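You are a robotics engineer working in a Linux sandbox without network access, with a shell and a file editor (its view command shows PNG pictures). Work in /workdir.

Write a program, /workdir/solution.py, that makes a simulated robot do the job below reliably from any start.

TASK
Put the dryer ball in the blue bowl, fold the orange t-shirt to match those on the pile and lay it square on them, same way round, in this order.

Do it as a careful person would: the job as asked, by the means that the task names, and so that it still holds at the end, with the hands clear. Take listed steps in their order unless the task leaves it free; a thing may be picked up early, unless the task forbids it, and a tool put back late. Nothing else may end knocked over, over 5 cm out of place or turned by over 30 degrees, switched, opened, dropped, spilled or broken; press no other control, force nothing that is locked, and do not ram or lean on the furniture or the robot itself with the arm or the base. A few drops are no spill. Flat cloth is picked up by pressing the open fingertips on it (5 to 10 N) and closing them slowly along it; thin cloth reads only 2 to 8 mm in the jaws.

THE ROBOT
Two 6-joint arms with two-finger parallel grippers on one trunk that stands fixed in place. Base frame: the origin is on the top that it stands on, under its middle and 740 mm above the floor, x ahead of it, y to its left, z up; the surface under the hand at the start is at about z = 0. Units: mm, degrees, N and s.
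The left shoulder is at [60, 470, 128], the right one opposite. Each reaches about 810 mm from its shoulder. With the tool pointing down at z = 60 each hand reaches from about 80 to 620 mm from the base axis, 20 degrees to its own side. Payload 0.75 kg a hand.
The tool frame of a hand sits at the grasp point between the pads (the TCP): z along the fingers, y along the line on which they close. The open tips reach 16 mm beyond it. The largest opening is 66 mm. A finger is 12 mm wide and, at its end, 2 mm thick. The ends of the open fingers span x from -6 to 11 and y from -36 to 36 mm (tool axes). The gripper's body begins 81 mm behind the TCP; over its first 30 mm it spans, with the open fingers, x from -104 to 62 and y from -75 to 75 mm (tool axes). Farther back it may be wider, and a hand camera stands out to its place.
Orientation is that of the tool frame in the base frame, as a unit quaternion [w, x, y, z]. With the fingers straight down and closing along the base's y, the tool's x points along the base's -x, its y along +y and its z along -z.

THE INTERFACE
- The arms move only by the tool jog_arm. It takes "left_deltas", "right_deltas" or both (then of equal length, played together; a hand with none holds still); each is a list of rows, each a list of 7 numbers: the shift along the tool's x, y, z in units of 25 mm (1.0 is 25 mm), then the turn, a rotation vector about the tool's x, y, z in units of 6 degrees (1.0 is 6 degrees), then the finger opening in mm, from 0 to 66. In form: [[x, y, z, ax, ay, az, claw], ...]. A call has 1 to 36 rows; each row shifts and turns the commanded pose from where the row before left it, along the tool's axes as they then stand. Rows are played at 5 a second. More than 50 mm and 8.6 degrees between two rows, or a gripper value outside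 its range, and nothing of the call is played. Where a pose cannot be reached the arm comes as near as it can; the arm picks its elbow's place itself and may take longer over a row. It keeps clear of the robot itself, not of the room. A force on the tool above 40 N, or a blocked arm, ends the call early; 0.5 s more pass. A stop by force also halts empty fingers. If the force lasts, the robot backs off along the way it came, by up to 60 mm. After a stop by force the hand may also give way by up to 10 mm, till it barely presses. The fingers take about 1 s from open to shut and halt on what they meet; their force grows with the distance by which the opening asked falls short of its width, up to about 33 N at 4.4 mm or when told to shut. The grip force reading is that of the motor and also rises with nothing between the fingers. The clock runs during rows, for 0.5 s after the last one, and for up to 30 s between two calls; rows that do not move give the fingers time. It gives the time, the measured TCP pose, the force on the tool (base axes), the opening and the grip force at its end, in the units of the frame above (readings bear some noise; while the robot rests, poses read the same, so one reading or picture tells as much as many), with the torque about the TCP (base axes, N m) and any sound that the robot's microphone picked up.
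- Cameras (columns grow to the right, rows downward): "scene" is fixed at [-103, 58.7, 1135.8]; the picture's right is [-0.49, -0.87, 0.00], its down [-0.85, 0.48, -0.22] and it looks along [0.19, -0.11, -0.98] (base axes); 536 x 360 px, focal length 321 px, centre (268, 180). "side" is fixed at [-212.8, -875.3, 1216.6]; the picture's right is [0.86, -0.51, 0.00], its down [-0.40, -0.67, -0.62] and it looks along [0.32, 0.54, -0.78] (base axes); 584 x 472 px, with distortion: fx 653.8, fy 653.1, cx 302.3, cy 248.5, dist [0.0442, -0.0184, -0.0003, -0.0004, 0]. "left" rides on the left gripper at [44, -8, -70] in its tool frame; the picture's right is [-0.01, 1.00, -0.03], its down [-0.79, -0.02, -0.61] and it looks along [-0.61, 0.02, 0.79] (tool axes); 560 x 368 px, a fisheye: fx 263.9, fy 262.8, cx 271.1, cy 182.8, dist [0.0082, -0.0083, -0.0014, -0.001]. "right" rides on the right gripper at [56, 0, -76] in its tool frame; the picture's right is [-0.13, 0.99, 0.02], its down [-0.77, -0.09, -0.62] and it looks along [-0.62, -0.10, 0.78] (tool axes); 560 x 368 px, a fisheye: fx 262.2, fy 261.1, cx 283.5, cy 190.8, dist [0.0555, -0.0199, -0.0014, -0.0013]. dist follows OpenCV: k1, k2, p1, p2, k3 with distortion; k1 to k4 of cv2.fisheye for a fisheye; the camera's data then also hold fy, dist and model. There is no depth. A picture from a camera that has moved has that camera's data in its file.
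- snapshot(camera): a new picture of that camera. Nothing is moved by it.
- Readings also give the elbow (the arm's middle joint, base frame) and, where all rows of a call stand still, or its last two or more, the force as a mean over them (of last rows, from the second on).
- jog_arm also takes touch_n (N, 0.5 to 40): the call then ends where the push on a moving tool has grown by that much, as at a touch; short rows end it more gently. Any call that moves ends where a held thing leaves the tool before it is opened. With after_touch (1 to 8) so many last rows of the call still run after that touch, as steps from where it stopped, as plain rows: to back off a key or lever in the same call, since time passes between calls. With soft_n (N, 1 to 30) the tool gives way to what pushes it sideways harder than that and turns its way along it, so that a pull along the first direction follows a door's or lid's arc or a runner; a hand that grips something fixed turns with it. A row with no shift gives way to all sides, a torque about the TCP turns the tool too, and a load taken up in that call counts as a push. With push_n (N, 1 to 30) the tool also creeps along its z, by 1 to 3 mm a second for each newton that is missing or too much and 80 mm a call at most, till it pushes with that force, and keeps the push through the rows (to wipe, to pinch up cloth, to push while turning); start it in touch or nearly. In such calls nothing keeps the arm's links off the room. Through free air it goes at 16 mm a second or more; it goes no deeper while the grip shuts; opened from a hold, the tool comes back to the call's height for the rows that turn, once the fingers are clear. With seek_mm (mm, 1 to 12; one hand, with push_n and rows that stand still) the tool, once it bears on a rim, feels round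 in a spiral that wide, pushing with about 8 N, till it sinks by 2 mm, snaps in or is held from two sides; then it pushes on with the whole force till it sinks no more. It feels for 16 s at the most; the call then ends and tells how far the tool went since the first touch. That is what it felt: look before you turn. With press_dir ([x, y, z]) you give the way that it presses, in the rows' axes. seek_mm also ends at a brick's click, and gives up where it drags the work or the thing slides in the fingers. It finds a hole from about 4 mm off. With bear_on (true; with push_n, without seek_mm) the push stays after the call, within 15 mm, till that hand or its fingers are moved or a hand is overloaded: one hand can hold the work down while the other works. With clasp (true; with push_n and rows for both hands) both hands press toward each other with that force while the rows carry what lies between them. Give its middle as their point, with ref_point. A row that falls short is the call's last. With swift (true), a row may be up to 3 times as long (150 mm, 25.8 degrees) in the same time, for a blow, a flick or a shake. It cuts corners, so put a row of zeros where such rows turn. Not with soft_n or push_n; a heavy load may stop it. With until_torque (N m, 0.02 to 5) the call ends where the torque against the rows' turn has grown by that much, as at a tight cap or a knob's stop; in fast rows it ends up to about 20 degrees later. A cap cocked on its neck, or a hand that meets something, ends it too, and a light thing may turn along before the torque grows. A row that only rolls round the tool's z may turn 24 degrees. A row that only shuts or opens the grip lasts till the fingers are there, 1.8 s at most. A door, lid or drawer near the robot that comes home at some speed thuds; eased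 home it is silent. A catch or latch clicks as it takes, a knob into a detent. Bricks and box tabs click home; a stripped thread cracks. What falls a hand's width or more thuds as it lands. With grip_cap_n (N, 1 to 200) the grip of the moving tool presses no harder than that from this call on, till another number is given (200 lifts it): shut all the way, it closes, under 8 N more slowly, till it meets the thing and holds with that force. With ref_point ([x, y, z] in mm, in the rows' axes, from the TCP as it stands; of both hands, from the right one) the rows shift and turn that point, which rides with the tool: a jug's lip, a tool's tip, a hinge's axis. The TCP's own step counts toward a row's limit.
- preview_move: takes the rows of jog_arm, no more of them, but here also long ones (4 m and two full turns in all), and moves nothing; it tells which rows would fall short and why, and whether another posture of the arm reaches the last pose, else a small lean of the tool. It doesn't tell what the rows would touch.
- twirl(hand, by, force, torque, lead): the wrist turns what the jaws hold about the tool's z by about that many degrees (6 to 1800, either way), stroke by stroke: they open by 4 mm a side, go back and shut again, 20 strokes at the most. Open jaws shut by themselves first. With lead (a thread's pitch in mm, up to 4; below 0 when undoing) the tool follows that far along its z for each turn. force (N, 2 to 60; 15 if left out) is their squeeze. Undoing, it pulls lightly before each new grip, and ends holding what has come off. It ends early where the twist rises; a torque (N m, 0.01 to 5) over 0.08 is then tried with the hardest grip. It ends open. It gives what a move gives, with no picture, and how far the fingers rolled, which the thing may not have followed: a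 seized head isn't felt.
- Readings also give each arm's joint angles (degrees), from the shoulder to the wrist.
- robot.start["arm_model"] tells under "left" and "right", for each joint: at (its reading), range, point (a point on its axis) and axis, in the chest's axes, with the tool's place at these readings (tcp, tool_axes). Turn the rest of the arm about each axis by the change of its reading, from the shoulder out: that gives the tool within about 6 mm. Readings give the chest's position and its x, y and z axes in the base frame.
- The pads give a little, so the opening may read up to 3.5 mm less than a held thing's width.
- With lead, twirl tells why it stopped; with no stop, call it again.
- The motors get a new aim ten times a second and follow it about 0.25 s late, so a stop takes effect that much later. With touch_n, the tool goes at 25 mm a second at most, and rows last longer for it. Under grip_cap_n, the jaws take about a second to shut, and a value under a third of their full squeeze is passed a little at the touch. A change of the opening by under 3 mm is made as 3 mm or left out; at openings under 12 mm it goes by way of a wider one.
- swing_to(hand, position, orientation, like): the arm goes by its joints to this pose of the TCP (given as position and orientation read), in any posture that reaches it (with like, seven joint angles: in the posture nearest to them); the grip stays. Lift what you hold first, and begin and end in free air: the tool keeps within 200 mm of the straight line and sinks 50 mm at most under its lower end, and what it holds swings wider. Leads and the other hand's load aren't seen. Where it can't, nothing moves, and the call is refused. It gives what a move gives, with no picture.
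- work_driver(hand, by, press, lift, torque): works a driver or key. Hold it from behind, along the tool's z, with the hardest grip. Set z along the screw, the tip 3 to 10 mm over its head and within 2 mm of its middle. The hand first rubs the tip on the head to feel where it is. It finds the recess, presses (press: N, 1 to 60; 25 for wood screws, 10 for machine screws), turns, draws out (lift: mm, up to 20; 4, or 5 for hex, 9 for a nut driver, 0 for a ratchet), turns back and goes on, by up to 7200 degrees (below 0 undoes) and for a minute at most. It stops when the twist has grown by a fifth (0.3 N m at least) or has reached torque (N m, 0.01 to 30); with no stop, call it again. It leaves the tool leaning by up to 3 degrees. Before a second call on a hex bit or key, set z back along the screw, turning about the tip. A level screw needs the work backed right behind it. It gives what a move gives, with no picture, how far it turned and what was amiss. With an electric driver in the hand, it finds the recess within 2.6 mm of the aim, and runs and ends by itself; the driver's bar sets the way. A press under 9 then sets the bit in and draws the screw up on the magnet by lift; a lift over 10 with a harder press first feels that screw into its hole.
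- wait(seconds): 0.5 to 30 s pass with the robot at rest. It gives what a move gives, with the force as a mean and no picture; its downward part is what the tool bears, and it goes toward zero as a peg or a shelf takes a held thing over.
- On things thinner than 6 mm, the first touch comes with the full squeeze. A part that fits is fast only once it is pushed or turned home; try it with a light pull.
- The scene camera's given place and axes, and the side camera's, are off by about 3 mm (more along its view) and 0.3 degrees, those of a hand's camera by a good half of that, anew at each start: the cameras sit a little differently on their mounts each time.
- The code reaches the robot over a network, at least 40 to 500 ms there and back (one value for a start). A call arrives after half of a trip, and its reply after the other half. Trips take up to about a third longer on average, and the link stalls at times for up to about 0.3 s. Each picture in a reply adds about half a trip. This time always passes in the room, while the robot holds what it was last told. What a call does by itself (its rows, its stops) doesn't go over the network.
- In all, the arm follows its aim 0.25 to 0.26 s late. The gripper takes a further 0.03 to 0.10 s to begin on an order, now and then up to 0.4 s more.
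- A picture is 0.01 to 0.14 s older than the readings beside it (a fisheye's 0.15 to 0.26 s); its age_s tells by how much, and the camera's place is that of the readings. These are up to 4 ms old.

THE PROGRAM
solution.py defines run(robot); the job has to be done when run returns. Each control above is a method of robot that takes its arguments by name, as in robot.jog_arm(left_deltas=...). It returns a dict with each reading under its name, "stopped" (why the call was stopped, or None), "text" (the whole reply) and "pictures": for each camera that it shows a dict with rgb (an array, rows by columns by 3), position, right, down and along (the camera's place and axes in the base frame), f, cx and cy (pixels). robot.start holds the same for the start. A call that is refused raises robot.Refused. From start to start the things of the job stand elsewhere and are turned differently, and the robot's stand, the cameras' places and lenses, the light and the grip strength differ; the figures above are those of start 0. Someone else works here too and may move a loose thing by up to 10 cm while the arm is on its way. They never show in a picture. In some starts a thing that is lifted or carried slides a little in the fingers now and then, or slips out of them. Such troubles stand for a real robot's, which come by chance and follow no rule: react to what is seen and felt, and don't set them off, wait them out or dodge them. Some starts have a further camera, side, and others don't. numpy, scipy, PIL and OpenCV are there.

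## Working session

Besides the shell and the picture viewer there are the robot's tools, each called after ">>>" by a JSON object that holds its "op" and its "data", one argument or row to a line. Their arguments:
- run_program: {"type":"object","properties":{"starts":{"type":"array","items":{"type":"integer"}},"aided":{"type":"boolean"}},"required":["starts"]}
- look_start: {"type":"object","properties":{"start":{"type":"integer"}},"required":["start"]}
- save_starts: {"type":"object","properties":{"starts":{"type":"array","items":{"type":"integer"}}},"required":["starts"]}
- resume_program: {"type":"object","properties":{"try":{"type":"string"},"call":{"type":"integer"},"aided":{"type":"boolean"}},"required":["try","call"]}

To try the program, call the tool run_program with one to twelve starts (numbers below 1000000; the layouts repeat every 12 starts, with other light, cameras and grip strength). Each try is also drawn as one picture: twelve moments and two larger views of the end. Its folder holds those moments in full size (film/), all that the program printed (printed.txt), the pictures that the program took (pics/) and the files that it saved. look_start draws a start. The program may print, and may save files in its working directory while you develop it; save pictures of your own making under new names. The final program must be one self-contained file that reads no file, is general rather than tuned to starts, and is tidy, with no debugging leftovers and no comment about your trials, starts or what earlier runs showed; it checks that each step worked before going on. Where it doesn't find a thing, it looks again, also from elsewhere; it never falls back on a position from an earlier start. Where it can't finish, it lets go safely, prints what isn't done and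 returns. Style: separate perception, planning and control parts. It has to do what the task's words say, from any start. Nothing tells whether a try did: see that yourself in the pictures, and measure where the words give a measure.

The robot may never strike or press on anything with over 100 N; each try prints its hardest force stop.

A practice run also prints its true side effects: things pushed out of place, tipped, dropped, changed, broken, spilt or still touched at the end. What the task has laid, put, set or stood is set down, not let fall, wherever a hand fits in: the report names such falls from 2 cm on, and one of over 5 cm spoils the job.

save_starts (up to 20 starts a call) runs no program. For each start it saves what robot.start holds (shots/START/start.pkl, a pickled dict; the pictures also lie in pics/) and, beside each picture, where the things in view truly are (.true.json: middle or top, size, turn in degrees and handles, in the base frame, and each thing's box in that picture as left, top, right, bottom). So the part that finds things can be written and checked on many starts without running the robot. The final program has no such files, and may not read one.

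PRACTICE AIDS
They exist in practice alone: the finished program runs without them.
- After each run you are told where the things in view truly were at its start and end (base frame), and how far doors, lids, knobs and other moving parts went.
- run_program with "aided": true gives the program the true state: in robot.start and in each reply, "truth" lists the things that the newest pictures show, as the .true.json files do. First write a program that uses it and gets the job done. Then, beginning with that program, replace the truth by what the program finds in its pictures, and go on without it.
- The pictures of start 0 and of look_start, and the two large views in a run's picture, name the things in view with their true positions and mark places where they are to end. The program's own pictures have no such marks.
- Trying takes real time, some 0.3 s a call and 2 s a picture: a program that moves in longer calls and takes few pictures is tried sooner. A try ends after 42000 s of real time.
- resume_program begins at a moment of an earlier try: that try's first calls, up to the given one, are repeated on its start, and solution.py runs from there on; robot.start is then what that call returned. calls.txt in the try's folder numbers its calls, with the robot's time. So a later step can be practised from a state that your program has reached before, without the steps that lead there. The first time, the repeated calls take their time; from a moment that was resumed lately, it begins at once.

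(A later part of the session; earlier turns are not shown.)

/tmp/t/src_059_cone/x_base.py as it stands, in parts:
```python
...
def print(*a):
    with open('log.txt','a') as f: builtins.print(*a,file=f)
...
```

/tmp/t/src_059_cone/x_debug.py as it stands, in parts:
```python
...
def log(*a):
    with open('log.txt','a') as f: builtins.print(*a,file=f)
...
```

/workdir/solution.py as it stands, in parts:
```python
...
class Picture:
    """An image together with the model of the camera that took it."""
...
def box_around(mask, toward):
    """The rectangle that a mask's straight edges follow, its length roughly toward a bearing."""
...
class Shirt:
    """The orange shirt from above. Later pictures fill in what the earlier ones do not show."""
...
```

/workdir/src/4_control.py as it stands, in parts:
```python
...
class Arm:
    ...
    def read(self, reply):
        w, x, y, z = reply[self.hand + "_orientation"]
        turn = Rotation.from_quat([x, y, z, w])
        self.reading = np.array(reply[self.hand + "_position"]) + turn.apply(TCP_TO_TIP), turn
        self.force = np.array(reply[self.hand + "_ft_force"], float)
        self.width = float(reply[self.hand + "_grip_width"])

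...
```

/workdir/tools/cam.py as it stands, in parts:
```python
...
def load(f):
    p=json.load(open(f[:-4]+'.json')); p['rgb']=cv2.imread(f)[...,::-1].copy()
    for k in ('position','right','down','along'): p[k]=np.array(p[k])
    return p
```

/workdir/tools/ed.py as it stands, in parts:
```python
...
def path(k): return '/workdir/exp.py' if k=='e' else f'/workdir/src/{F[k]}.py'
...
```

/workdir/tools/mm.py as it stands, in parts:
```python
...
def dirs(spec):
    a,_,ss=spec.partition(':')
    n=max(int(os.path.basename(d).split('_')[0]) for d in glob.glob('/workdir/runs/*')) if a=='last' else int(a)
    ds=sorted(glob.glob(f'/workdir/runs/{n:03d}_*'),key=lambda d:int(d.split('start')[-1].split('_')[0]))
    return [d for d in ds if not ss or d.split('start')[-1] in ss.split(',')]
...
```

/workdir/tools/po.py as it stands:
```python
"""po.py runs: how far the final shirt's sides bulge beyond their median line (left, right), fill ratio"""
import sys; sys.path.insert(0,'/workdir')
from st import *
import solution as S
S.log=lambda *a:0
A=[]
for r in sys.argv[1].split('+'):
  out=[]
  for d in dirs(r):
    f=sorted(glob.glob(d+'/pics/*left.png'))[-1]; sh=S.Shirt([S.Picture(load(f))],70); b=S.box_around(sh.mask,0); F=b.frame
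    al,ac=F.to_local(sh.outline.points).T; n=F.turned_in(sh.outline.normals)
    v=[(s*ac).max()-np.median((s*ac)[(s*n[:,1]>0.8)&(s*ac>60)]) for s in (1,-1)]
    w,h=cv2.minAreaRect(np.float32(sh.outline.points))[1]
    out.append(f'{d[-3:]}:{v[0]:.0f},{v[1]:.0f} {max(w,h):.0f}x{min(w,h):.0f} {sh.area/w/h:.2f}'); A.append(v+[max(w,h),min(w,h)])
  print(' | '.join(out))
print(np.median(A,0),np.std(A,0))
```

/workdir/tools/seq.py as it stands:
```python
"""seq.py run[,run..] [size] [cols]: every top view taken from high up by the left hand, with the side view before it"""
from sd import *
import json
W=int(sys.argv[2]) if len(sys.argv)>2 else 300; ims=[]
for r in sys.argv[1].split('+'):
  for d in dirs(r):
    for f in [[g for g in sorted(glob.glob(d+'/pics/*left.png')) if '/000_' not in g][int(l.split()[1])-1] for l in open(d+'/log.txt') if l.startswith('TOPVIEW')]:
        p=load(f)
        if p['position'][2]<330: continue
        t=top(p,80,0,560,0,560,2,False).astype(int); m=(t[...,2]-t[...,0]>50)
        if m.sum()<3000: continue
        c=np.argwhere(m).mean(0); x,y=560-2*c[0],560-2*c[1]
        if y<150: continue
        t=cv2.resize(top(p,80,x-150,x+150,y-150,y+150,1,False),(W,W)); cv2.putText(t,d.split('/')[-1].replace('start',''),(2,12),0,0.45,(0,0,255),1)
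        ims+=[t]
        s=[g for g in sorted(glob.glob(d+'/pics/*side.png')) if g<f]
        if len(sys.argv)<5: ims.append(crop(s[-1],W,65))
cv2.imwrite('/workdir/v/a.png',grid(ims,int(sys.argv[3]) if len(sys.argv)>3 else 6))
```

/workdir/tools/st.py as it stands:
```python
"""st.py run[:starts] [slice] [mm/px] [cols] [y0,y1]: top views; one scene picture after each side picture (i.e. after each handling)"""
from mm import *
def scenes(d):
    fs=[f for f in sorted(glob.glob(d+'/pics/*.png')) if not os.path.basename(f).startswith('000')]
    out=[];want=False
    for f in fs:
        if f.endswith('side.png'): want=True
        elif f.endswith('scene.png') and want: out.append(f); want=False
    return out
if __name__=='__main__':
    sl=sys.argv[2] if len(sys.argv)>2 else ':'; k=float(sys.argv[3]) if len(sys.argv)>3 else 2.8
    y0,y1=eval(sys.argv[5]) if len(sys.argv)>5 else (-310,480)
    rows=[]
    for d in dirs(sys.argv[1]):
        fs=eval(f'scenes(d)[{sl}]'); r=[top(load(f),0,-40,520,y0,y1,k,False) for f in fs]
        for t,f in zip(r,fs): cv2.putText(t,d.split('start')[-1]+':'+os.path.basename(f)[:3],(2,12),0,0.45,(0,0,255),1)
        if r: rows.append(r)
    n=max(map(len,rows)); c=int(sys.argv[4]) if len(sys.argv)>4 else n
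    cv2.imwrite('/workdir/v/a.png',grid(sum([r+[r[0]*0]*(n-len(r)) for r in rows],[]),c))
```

>>> {"op": "run_program", "data": {
  "starts": [392,386,396,397,399,400,401,402,403,405,406,407]
}}

```text
start 392: the program ran to its end; ended at 424 s after 262 calls; force stops 0; side effects: none; picture: runs/060_start392/film.png
truly, at the start (base frame, mm): dryer ball middle [11.0, 204.0, 25.0], turned -77.0 degrees; blue bowl top [224.0, -253.0, 3.0], turned 101.0 degrees; orange t-shirt middle [243.0, 22.0, 20.0], its own corners (two of the hem, then the upper outer ends) [[284.0, 13.0, 1.0], [297.0, 34.0, 0.0], [236.0, 118.0, 0.0], [346.0, -69.0, 1.0]], the middle of its top edge [242.0, -27.0, 0.0], 29% lying open; enamel bowl middle [224.0, -253.0, 19.0], turned 101.0 degrees; folded t-shirt middle [305.0, 393.0, 51.0], turned 89.0 degrees; folded t-shirt middle [297.0, 386.0, 30.0], turned 90.0 degrees; folded t-shirt middle [305.0, 394.0, 9.0], turned 88.0 degrees
truly, at the end (base frame, mm): dryer ball middle [218.0, -247.0, 29.0], turned -80.0 degrees; blue bowl top [223.0, -253.0, 3.0], turned 102.0 degrees; orange t-shirt middle [314.0, 377.0, 75.0], its own corners (two of the hem, then the upper outer ends) [[235.0, 350.0, 64.0], [255.0, 428.0, 71.0], [295.0, 340.0, 79.0], [264.0, 355.0, 79.0]], the middle of its top edge [192.0, 376.0, 63.0], 28% lying open; folded t-shirt middle [304.0, 387.0, 51.0], turned 90.0 degrees; folded t-shirt middle [296.0, 379.0, 30.0], turned 91.0 degrees; folded t-shirt middle [302.0, 384.0, 9.0], turned 89.0 degrees; enamel bowl middle [223.0, -253.0, 19.0], turned 102.0 degrees

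start 386: the program ran to its end; ended at 614 s after 301 calls; force stops 0; side effects: none; picture: runs/060_start386/film.png
truly, at the start (base frame, mm): dryer ball middle [105.0, 292.0, 21.0], turned 118.0 degrees; blue bowl top [294.0, -416.0, -2.0], turned 52.0 degrees; orange t-shirt middle [205.0, -49.0, 15.0], its own corners (two of the hem, then the upper outer ends) [[239.0, -72.0, -4.0], [259.0, -58.0, -4.0], [233.0, 43.0, -5.0], [267.0, -171.0, -4.0]], the middle of its top edge [185.0, -94.0, -5.0], 29% lying open; enamel bowl middle [294.0, -416.0, 13.0], turned 52.0 degrees; folded t-shirt middle [301.0, 358.0, 46.0], turned 93.0 degrees; folded t-shirt middle [294.0, 351.0, 25.0], turned 95.0 degrees; folded t-shirt middle [300.0, 360.0, 4.0], turned 92.0 degrees
truly, at the end (base frame, mm): dryer ball middle [288.0, -410.0, 25.0], turned 42.0 degrees; blue bowl top [294.0, -416.0, -2.0], turned 52.0 degrees; orange t-shirt middle [316.0, 352.0, 71.0], its own corners (two of the hem, then the upper outer ends) [[244.0, 317.0, 67.0], [238.0, 341.0, 66.0], [305.0, 293.0, 76.0], [274.0, 412.0, 67.0]], the middle of its top edge [210.0, 322.0, 58.0], 25% lying open; folded t-shirt middle [297.0, 355.0, 46.0], turned 102.0 degrees; enamel bowl middle [294.0, -416.0, 13.0], turned 52.0 degrees; folded t-shirt middle [292.0, 344.0, 25.0], turned 103.0 degrees; folded t-shirt middle [296.0, 348.0, 4.0], turned 101.0 degrees; side brush middle [196.0, 818.0, 36.0], turned 92.0 degrees

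start 396: the program ran to its end; ended at 537 s after 289 calls; force stops 0; side effects: none; picture: runs/060_start396/film.png
truly, at the start (base frame, mm): dryer ball middle [100.0, 258.0, 27.0], turned 71.0 degrees; blue bowl top [272.0, -494.0, 3.0], turned 97.0 degrees; orange t-shirt middle [270.0, -110.0, 20.0], its own corners (two of the hem, then the upper outer ends) [[311.0, -109.0, 2.0], [319.0, -85.0, 1.0], [238.0, -19.0, 1.0], [392.0, -172.0, 1.0]], the middle of its top edge [281.0, -158.0, 1.0], 28% lying open; folded t-shirt middle [336.0, 383.0, 51.0], turned 91.0 degrees; folded t-shirt middle [328.0, 375.0, 30.0], turned 92.0 degrees; folded t-shirt middle [334.0, 384.0, 10.0], turned 89.0 degrees; enamel bowl middle [272.0, -494.0, 19.0], turned 97.0 degrees; side brush middle [265.0, 832.0, 41.0], turned 88.0 degrees
truly, at the end (base frame, mm): dryer ball middle [274.0, -492.0, 31.0], turned -11.0 degrees; blue bowl top [273.0, -494.0, 3.0], turned 98.0 degrees; orange t-shirt middle [358.0, 382.0, 76.0], its own corners (two of the hem, then the upper outer ends) [[279.0, 361.0, 69.0], [289.0, 416.0, 74.0], [341.0, 341.0, 83.0], [305.0, 383.0, 81.0]], the middle of its top edge [244.0, 359.0, 63.0], 27% lying open; folded t-shirt middle [322.0, 380.0, 51.0], turned 96.0 degrees; enamel bowl middle [273.0, -494.0, 19.0], turned 98.0 degrees; folded t-shirt middle [325.0, 368.0, 30.0], turned 94.0 degrees; folded t-shirt middle [330.0, 374.0, 10.0], turned 92.0 degrees; side brush middle [265.0, 832.0, 41.0], turned 88.0 degrees; side brush middle [105.0, 838.0, 41.0], turned 88.0 degrees

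start 397: the program ran to its end; ended at 399 s after 255 calls; force stops 0; side effects: none; picture: runs/060_start397/film.png
truly, at the start (base frame, mm): dryer ball middle [56.0, 201.0, 26.0], turned -123.0 degrees; blue bowl top [237.0, -402.0, 3.0], turned 83.0 degrees; orange t-shirt middle [157.0, -86.0, 20.0], its own corners (two of the hem, then the upper outer ends) [[199.0, -91.0, 2.0], [209.0, -69.0, 0.0], [139.0, 9.0, 0.0], [269.0, -166.0, 1.0]], the middle of its top edge [161.0, -135.0, 0.0], 28% lying open; enamel bowl middle [237.0, -402.0, 20.0], turned 83.0 degrees; folded t-shirt middle [291.0, 293.0, 51.0], turned 96.0 degrees; folded t-shirt middle [285.0, 283.0, 30.0], turned 97.0 degrees; folded t-shirt middle [289.0, 289.0, 9.0], turned 95.0 degrees; side brush middle [284.0, 767.0, 39.0], turned 84.0 degrees
truly, at the end (base frame, mm): dryer ball middle [242.0, -403.0, 32.0], turned -85.0 degrees; blue bowl top [237.0, -402.0, 3.0], turned 83.0 degrees; orange t-shirt middle [307.0, 295.0, 75.0], its own corners (two of the hem, then the upper outer ends) [[232.0, 271.0, 71.0], [235.0, 297.0, 72.0], [288.0, 309.0, 85.0], [269.0, 327.0, 70.0]], the middle of its top edge [195.0, 276.0, 63.0], 27% lying open; enamel bowl middle [237.0, -402.0, 20.0], turned 83.0 degrees; folded t-shirt middle [298.0, 293.0, 51.0], turned 96.0 degrees; folded t-shirt middle [291.0, 283.0, 30.0], turned 97.0 degrees; folded t-shirt middle [296.0, 288.0, 9.0], turned 95.0 degrees; side brush middle [284.0, 767.0, 39.0], turned 84.0 degrees; side brush middle [125.0, 784.0, 39.0], turned 84.0 degrees

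start 399: the program ran to its end; ended at 385 s after 245 calls; force stops 0; side effects: none; picture: runs/060_start399/film.png
truly, at the start (base frame, mm): dryer ball middle [18.0, 328.0, 21.0], turned -58.0 degrees; blue bowl top [158.0, -292.0, 0.0], turned 103.0 degrees; orange t-shirt middle [242.0, -37.0, 17.0], its own corners (two of the hem, then the upper outer ends) [[281.0, -51.0, -1.0], [296.0, -32.0, -2.0], [244.0, 59.0, -3.0], [334.0, -139.0, -2.0]], the middle of its top edge [235.0, -86.0, -3.0], 29% lying open; folded t-shirt middle [233.0, 254.0, 48.0], turned 107.0 degrees; folded t-shirt middle [229.0, 243.0, 27.0], turned 108.0 degrees; folded t-shirt middle [232.0, 250.0, 6.0], turned 105.0 degrees; enamel bowl middle [158.0, -292.0, 17.0], turned 103.0 degrees
truly, at the end (base frame, mm): dryer ball middle [158.0, -293.0, 25.0], turned -87.0 degrees; blue bowl top [158.0, -292.0, 0.0], turned 103.0 degrees; orange t-shirt middle [241.0, 257.0, 73.0], its own corners (two of the hem, then the upper outer ends) [[167.0, 222.0, 69.0], [165.0, 264.0, 69.0], [208.0, 238.0, 80.0], [191.0, 284.0, 73.0]], the middle of its top edge [131.0, 228.0, 60.0], 27% lying open; folded t-shirt middle [231.0, 250.0, 48.0], turned 101.0 degrees; folded t-shirt middle [226.0, 239.0, 27.0], turned 103.0 degrees; folded t-shirt middle [230.0, 246.0, 6.0], turned 101.0 degrees; enamel bowl middle [158.0, -292.0, 17.0], turned 103.0 degrees; side brush middle [139.0, 863.0, 34.0], turned 95.0 degrees

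start 400: the program ran to its end; ended at 467 s after 250 calls; force stops 0; side effects: none; picture: runs/060_start400/film.png
truly, at the start (base frame, mm): dryer ball middle [73.0, 311.0, 24.0], turned 72.0 degrees; blue bowl top [357.0, -252.0, 4.0], turned 75.0 degrees; orange t-shirt middle [249.0, 45.0, 21.0], its own corners (two of the hem, then the upper outer ends) [[280.0, 17.0, 2.0], [301.0, 28.0, 1.0], [290.0, 132.0, 1.0], [293.0, -85.0, 2.0]], the middle of its top edge [224.0, 3.0, 1.0], 28% lying open; folded t-shirt middle [284.0, 332.0, 52.0], turned 89.0 degrees; folded t-shirt middle [276.0, 326.0, 31.0], turned 90.0 degrees; enamel bowl middle [357.0, -252.0, 20.0], turned 75.0 degrees; folded t-shirt middle [283.0, 334.0, 10.0], turned 88.0 degrees
truly, at the end (base frame, mm): dryer ball middle [359.0, -249.0, 28.0], turned 40.0 degrees; blue bowl top [357.0, -252.0, 4.0], turned 75.0 degrees; orange t-shirt middle [293.0, 326.0, 76.0], its own corners (two of the hem, then the upper outer ends) [[199.0, 273.0, 64.0], [219.0, 360.0, 73.0], [285.0, 266.0, 78.0], [250.0, 346.0, 80.0]], the middle of its top edge [181.0, 340.0, 64.0], 27% lying open; folded t-shirt middle [287.0, 326.0, 52.0], turned 88.0 degrees; folded t-shirt middle [282.0, 321.0, 31.0], turned 88.0 degrees; folded t-shirt middle [287.0, 324.0, 10.0], turned 85.0 degrees; enamel bowl middle [357.0, -252.0, 20.0], turned 75.0 degrees

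start 401: the program ran to its end; ended at 431 s after 226 calls; force stops 0; side effects: none; picture: runs/060_start401/film.png
truly, at the start (base frame, mm): dryer ball middle [72.0, 268.0, 24.0], turned 17.0 degrees; blue bowl top [266.0, -323.0, 2.0], turned 69.0 degrees; orange t-shirt middle [296.0, -90.0, 18.0], its own corners (two of the hem, then the upper outer ends) [[328.0, -117.0, 0.0], [349.0, -104.0, -1.0], [333.0, -1.0, -1.0], [346.0, -218.0, -1.0]], the middle of its top edge [272.0, -133.0, -1.0], 29% lying open; enamel bowl middle [266.0, -323.0, 17.0], turned 69.0 degrees; folded t-shirt middle [307.0, 313.0, 50.0], turned 84.0 degrees; folded t-shirt middle [301.0, 312.0, 28.0], turned 85.0 degrees; folded t-shirt middle [308.0, 320.0, 8.0], turned 82.0 degrees
truly, at the end (base frame, mm): dryer ball middle [262.0, -322.0, 27.0], turned -28.0 degrees; blue bowl top [266.0, -323.0, 2.0], turned 69.0 degrees; orange t-shirt middle [320.0, 310.0, 74.0], its own corners (two of the hem, then the upper outer ends) [[243.0, 297.0, 69.0], [245.0, 337.0, 71.0], [305.0, 262.0, 76.0], [292.0, 368.0, 70.0]], the middle of its top edge [207.0, 314.0, 62.0], 26% lying open; folded t-shirt middle [308.0, 311.0, 50.0], turned 86.0 degrees; folded t-shirt middle [302.0, 309.0, 28.0], turned 87.0 degrees; folded t-shirt middle [308.0, 315.0, 8.0], turned 84.0 degrees; enamel bowl middle [266.0, -323.0, 17.0], turned 69.0 degrees; side brush middle [228.0, 834.0, 35.0], turned 89.0 degrees

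start 402: the program ran to its end; ended at 562 s after 307 calls; force stops 0; side effects: none; picture: runs/060_start402/film.png
truly, at the start (base frame, mm): dryer ball middle [23.0, 187.0, 17.0], turned -88.0 degrees; blue bowl top [365.0, -310.0, -6.0], turned 94.0 degrees; orange t-shirt middle [180.0, -134.0, 11.0], its own corners (two of the hem, then the upper outer ends) [[211.0, -162.0, -7.0], [232.0, -150.0, -8.0], [219.0, -46.0, -9.0], [226.0, -264.0, -8.0]], the middle of its top edge [155.0, -177.0, -8.0], 28% lying open; enamel bowl middle [365.0, -310.0, 11.0], turned 94.0 degrees; folded t-shirt middle [312.0, 358.0, 42.0], turned 102.0 degrees; folded t-shirt middle [307.0, 350.0, 21.0], turned 103.0 degrees; folded t-shirt middle [311.0, 355.0, 0.0], turned 100.0 degrees
truly, at the end (base frame, mm): dryer ball middle [363.0, -307.0, 21.0], turned -126.0 degrees; blue bowl top [365.0, -310.0, -6.0], turned 94.0 degrees; orange t-shirt middle [319.0, 353.0, 68.0], its own corners (two of the hem, then the upper outer ends) [[261.0, 308.0, 67.0], [235.0, 405.0, 62.0], [262.0, 411.0, 72.0], [289.0, 337.0, 68.0]], the middle of its top edge [203.0, 336.0, 54.0], 30% lying open; folded t-shirt middle [315.0, 351.0, 42.0], turned 101.0 degrees; folded t-shirt middle [310.0, 343.0, 21.0], turned 102.0 degrees; folded t-shirt middle [314.0, 344.0, 0.0], turned 100.0 degrees; enamel bowl middle [365.0, -310.0, 11.0], turned 94.0 degrees; side brush middle [273.0, 803.0, 33.0], turned 87.0 degrees; side brush middle [113.0, 812.0, 33.0], turned 87.0 degrees

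start 403: the program ran to its end; ended at 441 s after 246 calls; force stops 0; side effects: none; picture: runs/060_start403/film.png
truly, at the start (base frame, mm): dryer ball middle [33.0, 269.0, 16.0], turned -140.0 degrees; blue bowl top [150.0, -222.0, -6.0], turned 103.0 degrees; orange t-shirt middle [242.0, 55.0, 11.0], its own corners (two of the hem, then the upper outer ends) [[281.0, 40.0, -7.0], [297.0, 59.0, -8.0], [248.0, 151.0, -9.0], [330.0, -50.0, -8.0]], the middle of its top edge [233.0, 7.0, -8.0], 29% lying open; folded t-shirt middle [318.0, 385.0, 42.0], turned 100.0 degrees; enamel bowl middle [150.0, -222.0, 9.0], turned 103.0 degrees; folded t-shirt middle [312.0, 374.0, 21.0], turned 101.0 degrees; folded t-shirt middle [316.0, 382.0, 0.0], turned 98.0 degrees
truly, at the end (base frame, mm): dryer ball middle [147.0, -219.0, 20.0], turned -135.0 degrees; blue bowl top [150.0, -222.0, -6.0], turned 103.0 degrees; orange t-shirt middle [316.0, 379.0, 66.0], its own corners (two of the hem, then the upper outer ends) [[247.0, 338.0, 59.0], [256.0, 389.0, 59.0], [304.0, 327.0, 68.0], [277.0, 424.0, 62.0]], the middle of its top edge [208.0, 349.0, 54.0], 27% lying open; folded t-shirt middle [316.0, 380.0, 42.0], turned 102.0 degrees; folded t-shirt middle [311.0, 372.0, 21.0], turned 105.0 degrees; folded t-shirt middle [315.0, 374.0, 0.0], turned 102.0 degrees; enamel bowl middle [150.0, -222.0, 9.0], turned 103.0 degrees

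start 405: the program ran to its end; ended at 310 s after 202 calls; force stops 0; side effects: none; picture: runs/060_start405/film.png
truly, at the start (base frame, mm): dryer ball middle [-4.0, 279.0, 23.0], turned 82.0 degrees; blue bowl top [240.0, -349.0, 2.0], turned 61.0 degrees; orange t-shirt middle [230.0, 13.0, 19.0], its own corners (two of the hem, then the upper outer ends) [[270.0, 0.0, 1.0], [285.0, 20.0, -1.0], [231.0, 109.0, -1.0], [325.0, -87.0, 0.0]], the middle of its top edge [225.0, -36.0, -1.0], 29% lying open; enamel bowl middle [240.0, -349.0, 18.0], turned 61.0 degrees; folded t-shirt middle [204.0, 274.0, 50.0], turned 92.0 degrees; folded t-shirt middle [196.0, 268.0, 29.0], turned 93.0 degrees; folded t-shirt middle [204.0, 277.0, 8.0], turned 90.0 degrees
truly, at the end (base frame, mm): dryer ball middle [239.0, -349.0, 27.0], turned 10.0 degrees; blue bowl top [240.0, -349.0, 2.0], turned 61.0 degrees; orange t-shirt middle [218.0, 278.0, 74.0], its own corners (two of the hem, then the upper outer ends) [[142.0, 275.0, 68.0], [142.0, 304.0, 73.0], [192.0, 240.0, 78.0], [166.0, 274.0, 84.0]], the middle of its top edge [106.0, 263.0, 66.0], 26% lying open; enamel bowl middle [240.0, -349.0, 18.0], turned 61.0 degrees; folded t-shirt middle [204.0, 274.0, 50.0], turned 92.0 degrees; folded t-shirt middle [196.0, 268.0, 29.0], turned 93.0 degrees; folded t-shirt middle [204.0, 277.0, 8.0], turned 90.0 degrees; side brush middle [192.0, 840.0, 39.0], turned 91.0 degrees

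start 406: the program ran to its end; ended at 303 s after 204 calls; force stops 0; side effects: none; picture: runs/060_start406/film.png
truly, at the start (base frame, mm): dryer ball middle [-5.0, 331.0, 19.0], turned 40.0 degrees; blue bowl top [257.0, -308.0, -2.0], turned 53.0 degrees; orange t-shirt middle [179.0, -21.0, 15.0], its own corners (two of the hem, then the upper outer ends) [[221.0, -27.0, -3.0], [232.0, -6.0, -4.0], [165.0, 74.0, -5.0], [289.0, -104.0, -4.0]], the middle of its top edge [182.0, -70.0, -4.0], 29% lying open; enamel bowl middle [257.0, -308.0, 15.0], turned 53.0 degrees; folded t-shirt middle [281.0, 317.0, 46.0], turned 80.0 degrees; folded t-shirt middle [275.0, 320.0, 25.0], turned 81.0 degrees; folded t-shirt middle [282.0, 324.0, 4.0], turned 79.0 degrees
truly, at the end (base frame, mm): dryer ball middle [252.0, -307.0, 23.0], turned 81.0 degrees; blue bowl top [257.0, -308.0, -2.0], turned 53.0 degrees; orange t-shirt middle [294.0, 313.0, 71.0], its own corners (two of the hem, then the upper outer ends) [[223.0, 307.0, 62.0], [237.0, 343.0, 62.0], [252.0, 266.0, 75.0], [236.0, 352.0, 69.0]], the middle of its top edge [194.0, 329.0, 58.0], 25% lying open; folded t-shirt middle [269.0, 319.0, 46.0], turned 85.0 degrees; folded t-shirt middle [275.0, 320.0, 25.0], turned 81.0 degrees; folded t-shirt middle [282.0, 324.0, 4.0], turned 79.0 degrees; enamel bowl middle [257.0, -308.0, 15.0], turned 53.0 degrees; side brush middle [211.0, 829.0, 36.0], turned 90.0 degrees

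start 407: the program ran to its end; ended at 379 s after 245 calls; force stops 0; side effects: none; picture: runs/060_start407/film.png
truly, at the start (base frame, mm): dryer ball middle [52.0, 163.0, 23.0], turned 119.0 degrees; blue bowl top [221.0, -325.0, 0.0], turned 64.0 degrees; orange t-shirt middle [160.0, -83.0, 17.0], its own corners (two of the hem, then the upper outer ends) [[192.0, -110.0, -1.0], [213.0, -98.0, -3.0], [197.0, 6.0, -3.0], [210.0, -211.0, -2.0]], the middle of its top edge [136.0, -127.0, -3.0], 29% lying open; enamel bowl middle [221.0, -325.0, 17.0], turned 64.0 degrees; folded t-shirt middle [272.0, 296.0, 48.0], turned 105.0 degrees; folded t-shirt middle [267.0, 287.0, 27.0], turned 106.0 degrees; folded t-shirt middle [271.0, 292.0, 6.0], turned 104.0 degrees
truly, at the end (base frame, mm): dryer ball middle [217.0, -321.0, 27.0], turned 130.0 degrees; blue bowl top [221.0, -325.0, 0.0], turned 64.0 degrees; orange t-shirt middle [286.0, 302.0, 72.0], its own corners (two of the hem, then the upper outer ends) [[219.0, 271.0, 67.0], [204.0, 310.0, 71.0], [277.0, 264.0, 76.0], [236.0, 351.0, 72.0]], the middle of its top edge [170.0, 282.0, 59.0], 27% lying open; folded t-shirt middle [282.0, 300.0, 48.0], turned 104.0 degrees; folded t-shirt middle [277.0, 290.0, 27.0], turned 106.0 degrees; enamel bowl middle [221.0, -325.0, 17.0], turned 64.0 degrees; folded t-shirt middle [280.0, 295.0, 6.0], turned 103.0 degrees; side brush middle [192.0, 838.0, 34.0], turned 91.0 degrees
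```

```bash
cd /workdir; tools/sum 060 | cut -c1-260; cd tools; python po.py 60 | tail -13; rm -f ../v/a.png; python seq.py 60 300 6 1; cd ..; for d in runs/060_*; do echo -n "$(grep -c 'locate_pile/search' $d/log.txt)/$(grep -c 'found the pile' $d/log.txt) "; done
```

```text
386 L232 W174 -> L224 W189 a-2 [ 4 -2]
392 L239 W192 -> L228 W216 a-5 [-7 2] final L235 W215 a-3 [-5 -4]
396 L242 W181 -> L226 W189 a3 [4 3]
397 L235 W186 -> L229 W190 a-1 [1 1] SETBACK the fingers missed the dryer ball ['attempt', 'persist', 'put_ball_;
399 L232 W181 -> L231 W187 a2 [-1 6]
400 L236 W190 -> L226 W195 a4 [-11 2] final L228 W196 a-0 [-6 0] SETBACK ( 2 (right hand): the held thing left the tool; the commanded pose;
401 L237 W182 -> L230 W189 a2 [-1 4]
402 L243 W198 -> L226 W219 a-2 [-9 1]
403 L232 W183 -> L223 W193 a1 [-13 4]
405 L232 W177 -> L220 W187 a1 [4 4]
406 L237 W177 -> L224 W188 a3 [0 0]
407 L234 W176 -> L229 W184 a-6 [-8 3] final L231 W185 a-5 [-9 1]
386:2,3 216x173 0.91 | 392:6,3 231x198 0.91 | 396:2,5 228x196 0.90 | 397:2,4 233x198 0.91 | 399:5,3 222x188 0.92 | 400:4,5 235x202 0.88 | 401:3,5 233x196 0.89 | 402:7,4 225x223 0.88 | 403:2,3 223x186 0.91 | 405:5,3 223x191 0.91 | 406:3,2 224x187 0.90 | 407:3,3 229x185 0.90
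[  2.9   3.4 226.3 193.5] [ 1.6  1.   5.3 11.6]
11/6 4/5 4/5 0/6 0/7 0/5 0/5 5/5 0/5 0/4 0/4 0/5 
```

View /workdir/v/a.png

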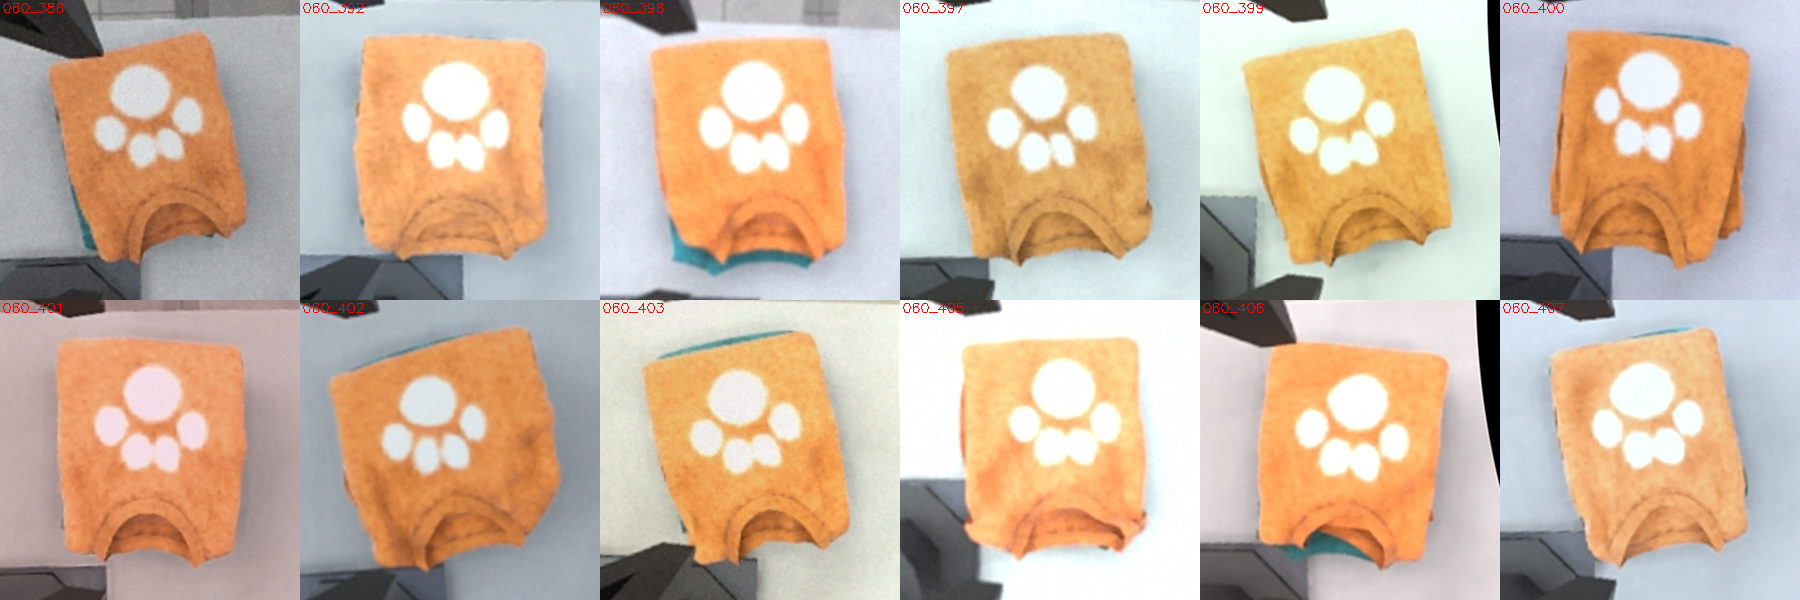

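```bash
cd /workdir; for d in runs/060_* runs/057_*; do echo -n "$(basename $d | cut -c10-) $(grep 'PROF strip' $d/log.txt | tail -1 | cut -c12-); "; done; echo; grep "^body\|MOVED\|MISS\|NOTE drag\|SETB" runs/060_start402/log.txt | cut -c1-130; cd tools; rm -f ../v/a.png; python st.py 60:402,392 1:10 2.6 9 "(-270,250)"
```

```text
386 82+78 84+83 87+84; 392 76+65 93+78 93+91; 396 64+95 88+85 98+81; 397 76+87 89+88 95+89; 399 80+79 88+83 91+90; 400 63+100 83+95 97+77; 401 81+83 95+86 96+89; 402 52+91 89+82 107+87; 403 75+76 88+83 93+84; 405 69+82 85+88 88+89; 406 73+78 89+86 91+84; 407 76+85 87+84 86+87; 372 76+88 87+86 94+86; 375 80+80 86+88 93+91; 383 63+82 80+81 91+83; 385 ; 386 78+79 85+84 90+89; 388 75+78 83+76 81+82; 389 77+79 90+81 87+92; 390 74+77 85+78 88+81; 391 66+79 81+84 86+85; 392 71+74 84+77 90+87; 393 71+82 85+84 91+84; 394 69+80 82+81 88+85; 
body None
body Body(frame=F([399.   -4.2],-180.0), width=np.float64(313.6702690288655), match=np.float64(0.8559010231865741))
body Body(frame=F([399.   -4.4],-180.0), width=np.float64(313.4099569594756), match=np.float64(0.8552864723911827))
body Body(frame=F([87.2  9.5],-4.0), width=np.float64(300.7445848992777), match=np.float64(0.962515210812886))
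body Body(frame=F([84.1  2.8],-3.0), width=np.float64(305.31559371675667), match=np.float64(0.9460883165278237))
```

View /workdir/v/a.png

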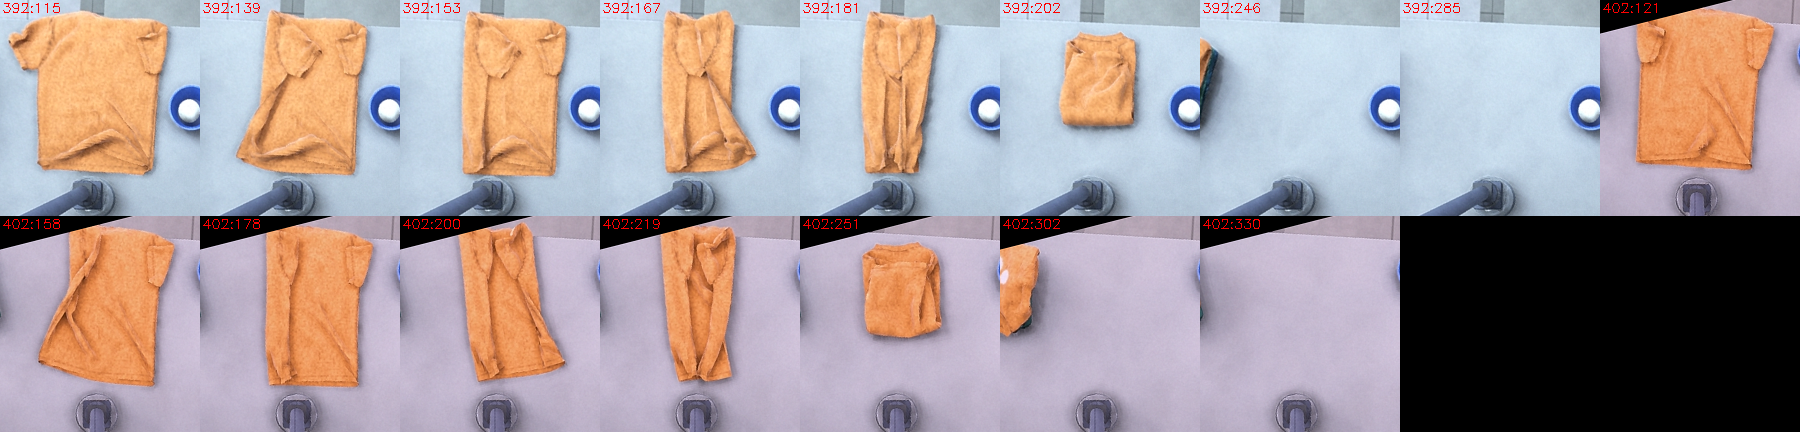

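```bash
cd /workdir/tools; python po.py 50 51 52 53 54 55 57 60 > /tmp/t/po.out; cat > /tmp/t/ww.py <<'E'
import re,glob,numpy as np
np.set_printoptions(suppress=True,precision=2,linewidth=200)
po=re.findall(r'(\d+):\d+,\d+ (\d+)x(\d+)',open('/tmp/t/po.out').read())
rows=[];i=0
for r in (50,51,52,53,54,55,57,60):
  for d in sorted(glob.glob(f'/workdir/runs/{r:03d}_*')):
    s=d[-3:]; L=open(d+'/log.txt').read()
    if i<len(po) and po[i][0]==s: top=int(po[i][2]); i+=1
    else: continue
    try:
        st=[sum(map(int,p.split('+'))) for p in re.findall(r'PROF strip (.*)',L)[-1].split()]
        rows.append([r,int(s),*st,int(re.findall(r'parcel L\d+ W(\d+)',L)[0]),int(re.findall(r'final L\d+ W(\d+)',L)[0]),top])
    except IndexError: pass
a=np.array(rows); print(len(a),a.mean(0)[2:],a.std(0)[2:]); print(np.corrcoef(a[:,2:].T)[-2:])
m=(a[:,-1]+a[:,-2])/2; o=np.argsort(m); print(a[o[:5]]); print(a[o[-9:]]); print(np.percentile(m,[2,10,50,90,98]))
E
python /tmp/t/ww.py
```

```text
12 [156.33 173.08 179.17 183.17 192.67 191.08] [ 6.51  6.05  4.74  6.24 11.51  9.66]
[[0.12 0.71 0.48 0.94 1.   0.88]
 [0.15 0.76 0.56 0.85 0.88 1.  ]]
[[ 50 341 146 164 172 176 180 170]
 [ 50 345 157 169 171 174 176 180]
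 [ 50 337 157 172 181 179 186 185]
 [ 50 336 153 167 178 178 185 189]
 [ 50 340 155 169 175 177 187 192]]
[[ 50 336 153 167 178 178 185 189]
 [ 50 340 155 169 175 177 187 192]
 [ 50 339 159 181 187 188 192 192]
 [ 50 338 164 174 177 186 194 191]
 [ 50 343 167 175 179 184 195 192]
 [ 50 346 145 179 183 185 193 198]
 [ 50 347 159 167 185 185 199 193]
 [ 50 342 163 175 183 190 203 201]
 [ 50 344 151 185 179 196 222 210]]
[175.66 178.75 192.25 201.4  212.92]
```

```bash
cd /workdir/tools; for r in 50 51 52 53 54 55 57 60; do python po.py $r; done > /tmp/t/po.out; python /tmp/t/ww.py; cat po.py
```

```text
57 [154.42 171.4  178.21 181.16 188.16 190.39] [ 7.89  5.51  6.61  6.65 19.66 11.17]
[[-0.27 -0.01  0.12  0.11  1.    0.07]
 [-0.05  0.63  0.68  0.83  0.07  1.  ]]
[[ 54 368 169 183 187 196  59 219]
 [ 50 341 146 164 172 176 180 170]
 [ 53 356 147 159 171 171 175 175]
 [ 55 379 159 165 169 170 178 176]
 [ 50 345 157 169 171 174 176 180]]
[[ 55 368 157 169 175 183 193 198]
 [ 50 347 159 167 185 185 199 193]
 [ 55 382 164 175 180 184 199 194]
 [ 60 400 163 178 174 189 196 202]
 [ 50 342 163 175 183 190 203 201]
 [ 54 364 127 181 187 193 211 220]
 [ 50 344 151 185 179 196 222 210]
 [ 54 369 151 171 193 193 216 218]
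 [ 60 402 143 171 194 198 218 223]]
[175.   179.   189.5  197.5  216.88]
"""po.py runs: how far the final shirt's sides bulge beyond their median line (left, right), fill ratio"""
import sys; sys.path.insert(0,'/workdir')
from st import *
import solution as S
S.log=lambda *a:0
A=[]
for r in sys.argv[1].split('+'):
  out=[]
  for d in dirs(r):
    f=sorted(glob.glob(d+'/pics/*left.png'))[-1]; sh=S.Shirt([S.Picture(load(f))],70); b=S.box_around(sh.mask,0); F=b.frame
    al,ac=F.to_local(sh.outline.points).T; n=F.turned_in(sh.outline.normals)
    v=[(s*ac).max()-np.median((s*ac)[(s*n[:,1]>0.8)&(s*ac>60)]) for s in (1,-1)]
    w,h=cv2.minAreaRect(np.float32(sh.outline.points))[1]
    out.append(f'{d[-3:]}:{v[0]:.0f},{v[1]:.0f} {max(w,h):.0f}x{min(w,h):.0f} {sh.area/w/h:.2f}'); A.append(v+[max(w,h),min(w,h)])
  print(' | '.join(out))
print(np.median(A,0),np.std(A,0))
numpy/_core/fromnumeric.py:3860: RuntimeWarning: Mean of empty slice.
  return _methods._mean(a, axis=axis, dtype=dtype,
numpy/_core/_methods.py:144: RuntimeWarning: invalid value encountered in scalar divide
  ret = ret.dtype.type(ret / rcount)
numpy/_core/fromnumeric.py:3860: RuntimeWarning: Mean of empty slice.
  return _methods._mean(a, axis=axis, dtype=dtype,
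numpy/_core/_methods.py:144: RuntimeWarning: invalid value encountered in scalar divide
  ret = ret.dtype.type(ret / rcount)
Traceback (most recent call last):
  File "/workdir/tools/po.py", line 10, in <module>
    f=sorted(glob.glob(d+'/pics/*left.png'))[-1]; sh=S.Shirt([S.Picture(load(f))],70); b=S.box_around(sh.mask,0); F=b.frame
                                                                                         ~~~~~~~~~~~~^^^^^^^^^^^
  File "/workdir/solution.py", line 317, in box_around
    points, normals = outline_of(mask)
                      ~~~~~~~~~~^^^^^^
  File "/workdir/solution.py", line 300, in outline_of
    cells, normals = border(mask)
                     ~~~~~~^^^^^^
  File "/workdir/solution.py", line 291, in border
    cells = max(contours, key=cv2.contourArea)[:, 0, ::-1].astype(float)
            ~~~^^^^^^^^^^^^^^^^^^^^^^^^^^^^^^^
ValueError: max() iterable argument is empty
```

```bash
cd /workdir; sed -n '/^def lifting/,/^def slid/p' src/3_planning.py; cd tools; cat > /tmp/t/wide.py <<'E'
import sys; sys.path.insert(0,'/workdir/tools'); sys.path.insert(0,'/workdir')
from st import *
import solution as S
S.log=lambda *a:0
cols=[]
for spec in sys.argv[1:]:
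    d=dirs(spec)[0]; fs=scenes(d); strip=par=None
    for f in fs:
        sh=S.Shirt([S.Picture(load(f))])
        if sh.outline is None: continue
        b=S.box_around(sh.mask,0)
        if b.length>350 and b.width<215: strip=f; by=b.frame.origin[1]
        elif strip and not par and b.length<280: par=f
    f=sorted(glob.glob(d+'/pics/*left.png'))[-1]; c=S.Shirt([S.Picture(load(f))],70).middle
    by=int(by); cx,cy=np.int_(c)
    ims=[top(load(strip),8,60,520,by-130,by+130,1.0,False),top(load(par),14,190,480,by-130,by+130,1.0,False),top(load(f),70,cx-140,cx+140,cy-130,cy+130,1.0,False)]
    im=np.vstack(ims); cv2.putText(im,spec,(2,14),0,0.5,(0,0,255),1); cols.append(im)
cv2.imwrite('/workdir/v/a.png',np.hstack(cols))
E
rm -f ../v/a.png; python /tmp/t/wide.py 50:344 54:364 54:369 60:402 60:392 60:401
```

```text
def lifting(shirt, deeper, parcel, hang):
    """Lift the parcel, which lies face down, near its collar end till it stands on its fold."""
    parcel = box_around(shirt.mask, parcel.frame.angle)
    held = parcel.frame.moved(hang - parcel.length / 2)
    grips = side_grips(shirt, held, 9 + deeper / 6)
    return Handling(grips, {
        hand: [Waypoint(held.point(-back * hang, across, up * hang),
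                        rolled(hand, held.angle, roll, lean), speed=140)
               for back, up, roll, lean in ((0.2, 0.55, 45, 45), (0.7, 1, 85, 55))]
        for hand, across in taut(grips, held, 20).items()})


def fold_place(pile, parcel):
    """A frame on the pile where the parcel's fold is aimed at."""
    return pile.frame.moved(parcel.length / 2 + 3, 3)


def laying_on(fold, hand, hang, beyond):
    """The path on which a hanging parcel is let down beyond the place for its fold and drawn back.

    The hands roll right over, which tautens the collar, and come down last, so that it is not tucked under.
    """
    end = fold.point(9 - hang, 0, PILE_TOP + 24)
    lean = np.interp(reach(hand, end), (100, 250), (0, 38))
    last_roll = fullest_roll(hand, end, fold.angle, lean)

    def turn(back):
        roll = np.interp(back, (0.3, 0.9), (min(146, last_roll), last_roll))
        return rolled(hand, fold.angle, roll, 55 + back * (lean - 55))

    path = [Waypoint(fold.point(beyond - 90, -SWING, PILE_TOP + hang + 30), turn(0), speed=100)]
    for back, up in ((0, 1.06), (0.3, 0.76), (0.66, 0.44), (0.88, 0.31)):
        tip = fold.point(beyond - back * hang, -SWING * (1 - back), PILE_TOP + 4 + up * hang)
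        path.append(Waypoint(tip, turn(back), speed=110))
    # A stretched arm sags as it draws back.
    above = fold.point(15 - hang, 0, PILE_TOP + np.interp(reach(hand, fold.origin), (400, 700), (50, 63)))
    return path + [Waypoint(above, turn(1), speed=60), Waypoint(end, turn(1), speed=50)]


def stacking(holds, parcel, hang, pile, beyond):
    """Carry the lifted parcel over to the pile and lay it down face up."""
    fold, paths = fold_place(pile, parcel), {}
    half = np.linalg.norm(holds["left"].tip - holds["right"].tip) / 2
    for hand, hold in holds.items():
        paths[hand] = [hold._replace(tip=at_height(hold.tip, PILE_TOP + hang + 30)),
                       *laying_on(fold.moved(0, half * SIDE[hand]), hand, hang, beyond)]
    return paths


def smoothing(holds):
    """Strokes outward from between where the hands let go, which take the slack out of the collar."""
    left, right = (holds[hand].tip for hand in HANDS)
    frame = Frame((left + right) / 2, bearing(left - right) - 90)
    # The stretched right arm keeps its hold best, so its stroke ends where the cloth is to stay.
    ends = {"left": [(0, 45), (0, 75)], "right": [(0, -47), (3, -68)]}
    return {hand: [Waypoint(frame.point(*end, STACK_LEVEL - 4), hold.turn, 0.0, 40) for end in ends[hand]]
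            for hand, hold in holds.items()}


def shifting(parcel, place, z):
    """Strokes on two opposite corners of the parcel, which shift it to a place."""
    strokes, diagonal = {}, parcel.frame.angle + 43
    for hand, side in SIDE.items():
        start, end = (frame.point(58 * side, 54 * side, z - 4) for frame in (parcel.frame, place))
        turn = tool(yaw_closing_along(hand, start, diagonal, -30), -15 * side, diagonal)
        strokes[hand] = [Waypoint(tip, turn, 0.0, 40) for tip in (start, end + 8 * unit(end - start))]
    return strokes


def slid(pile, first, last):
```

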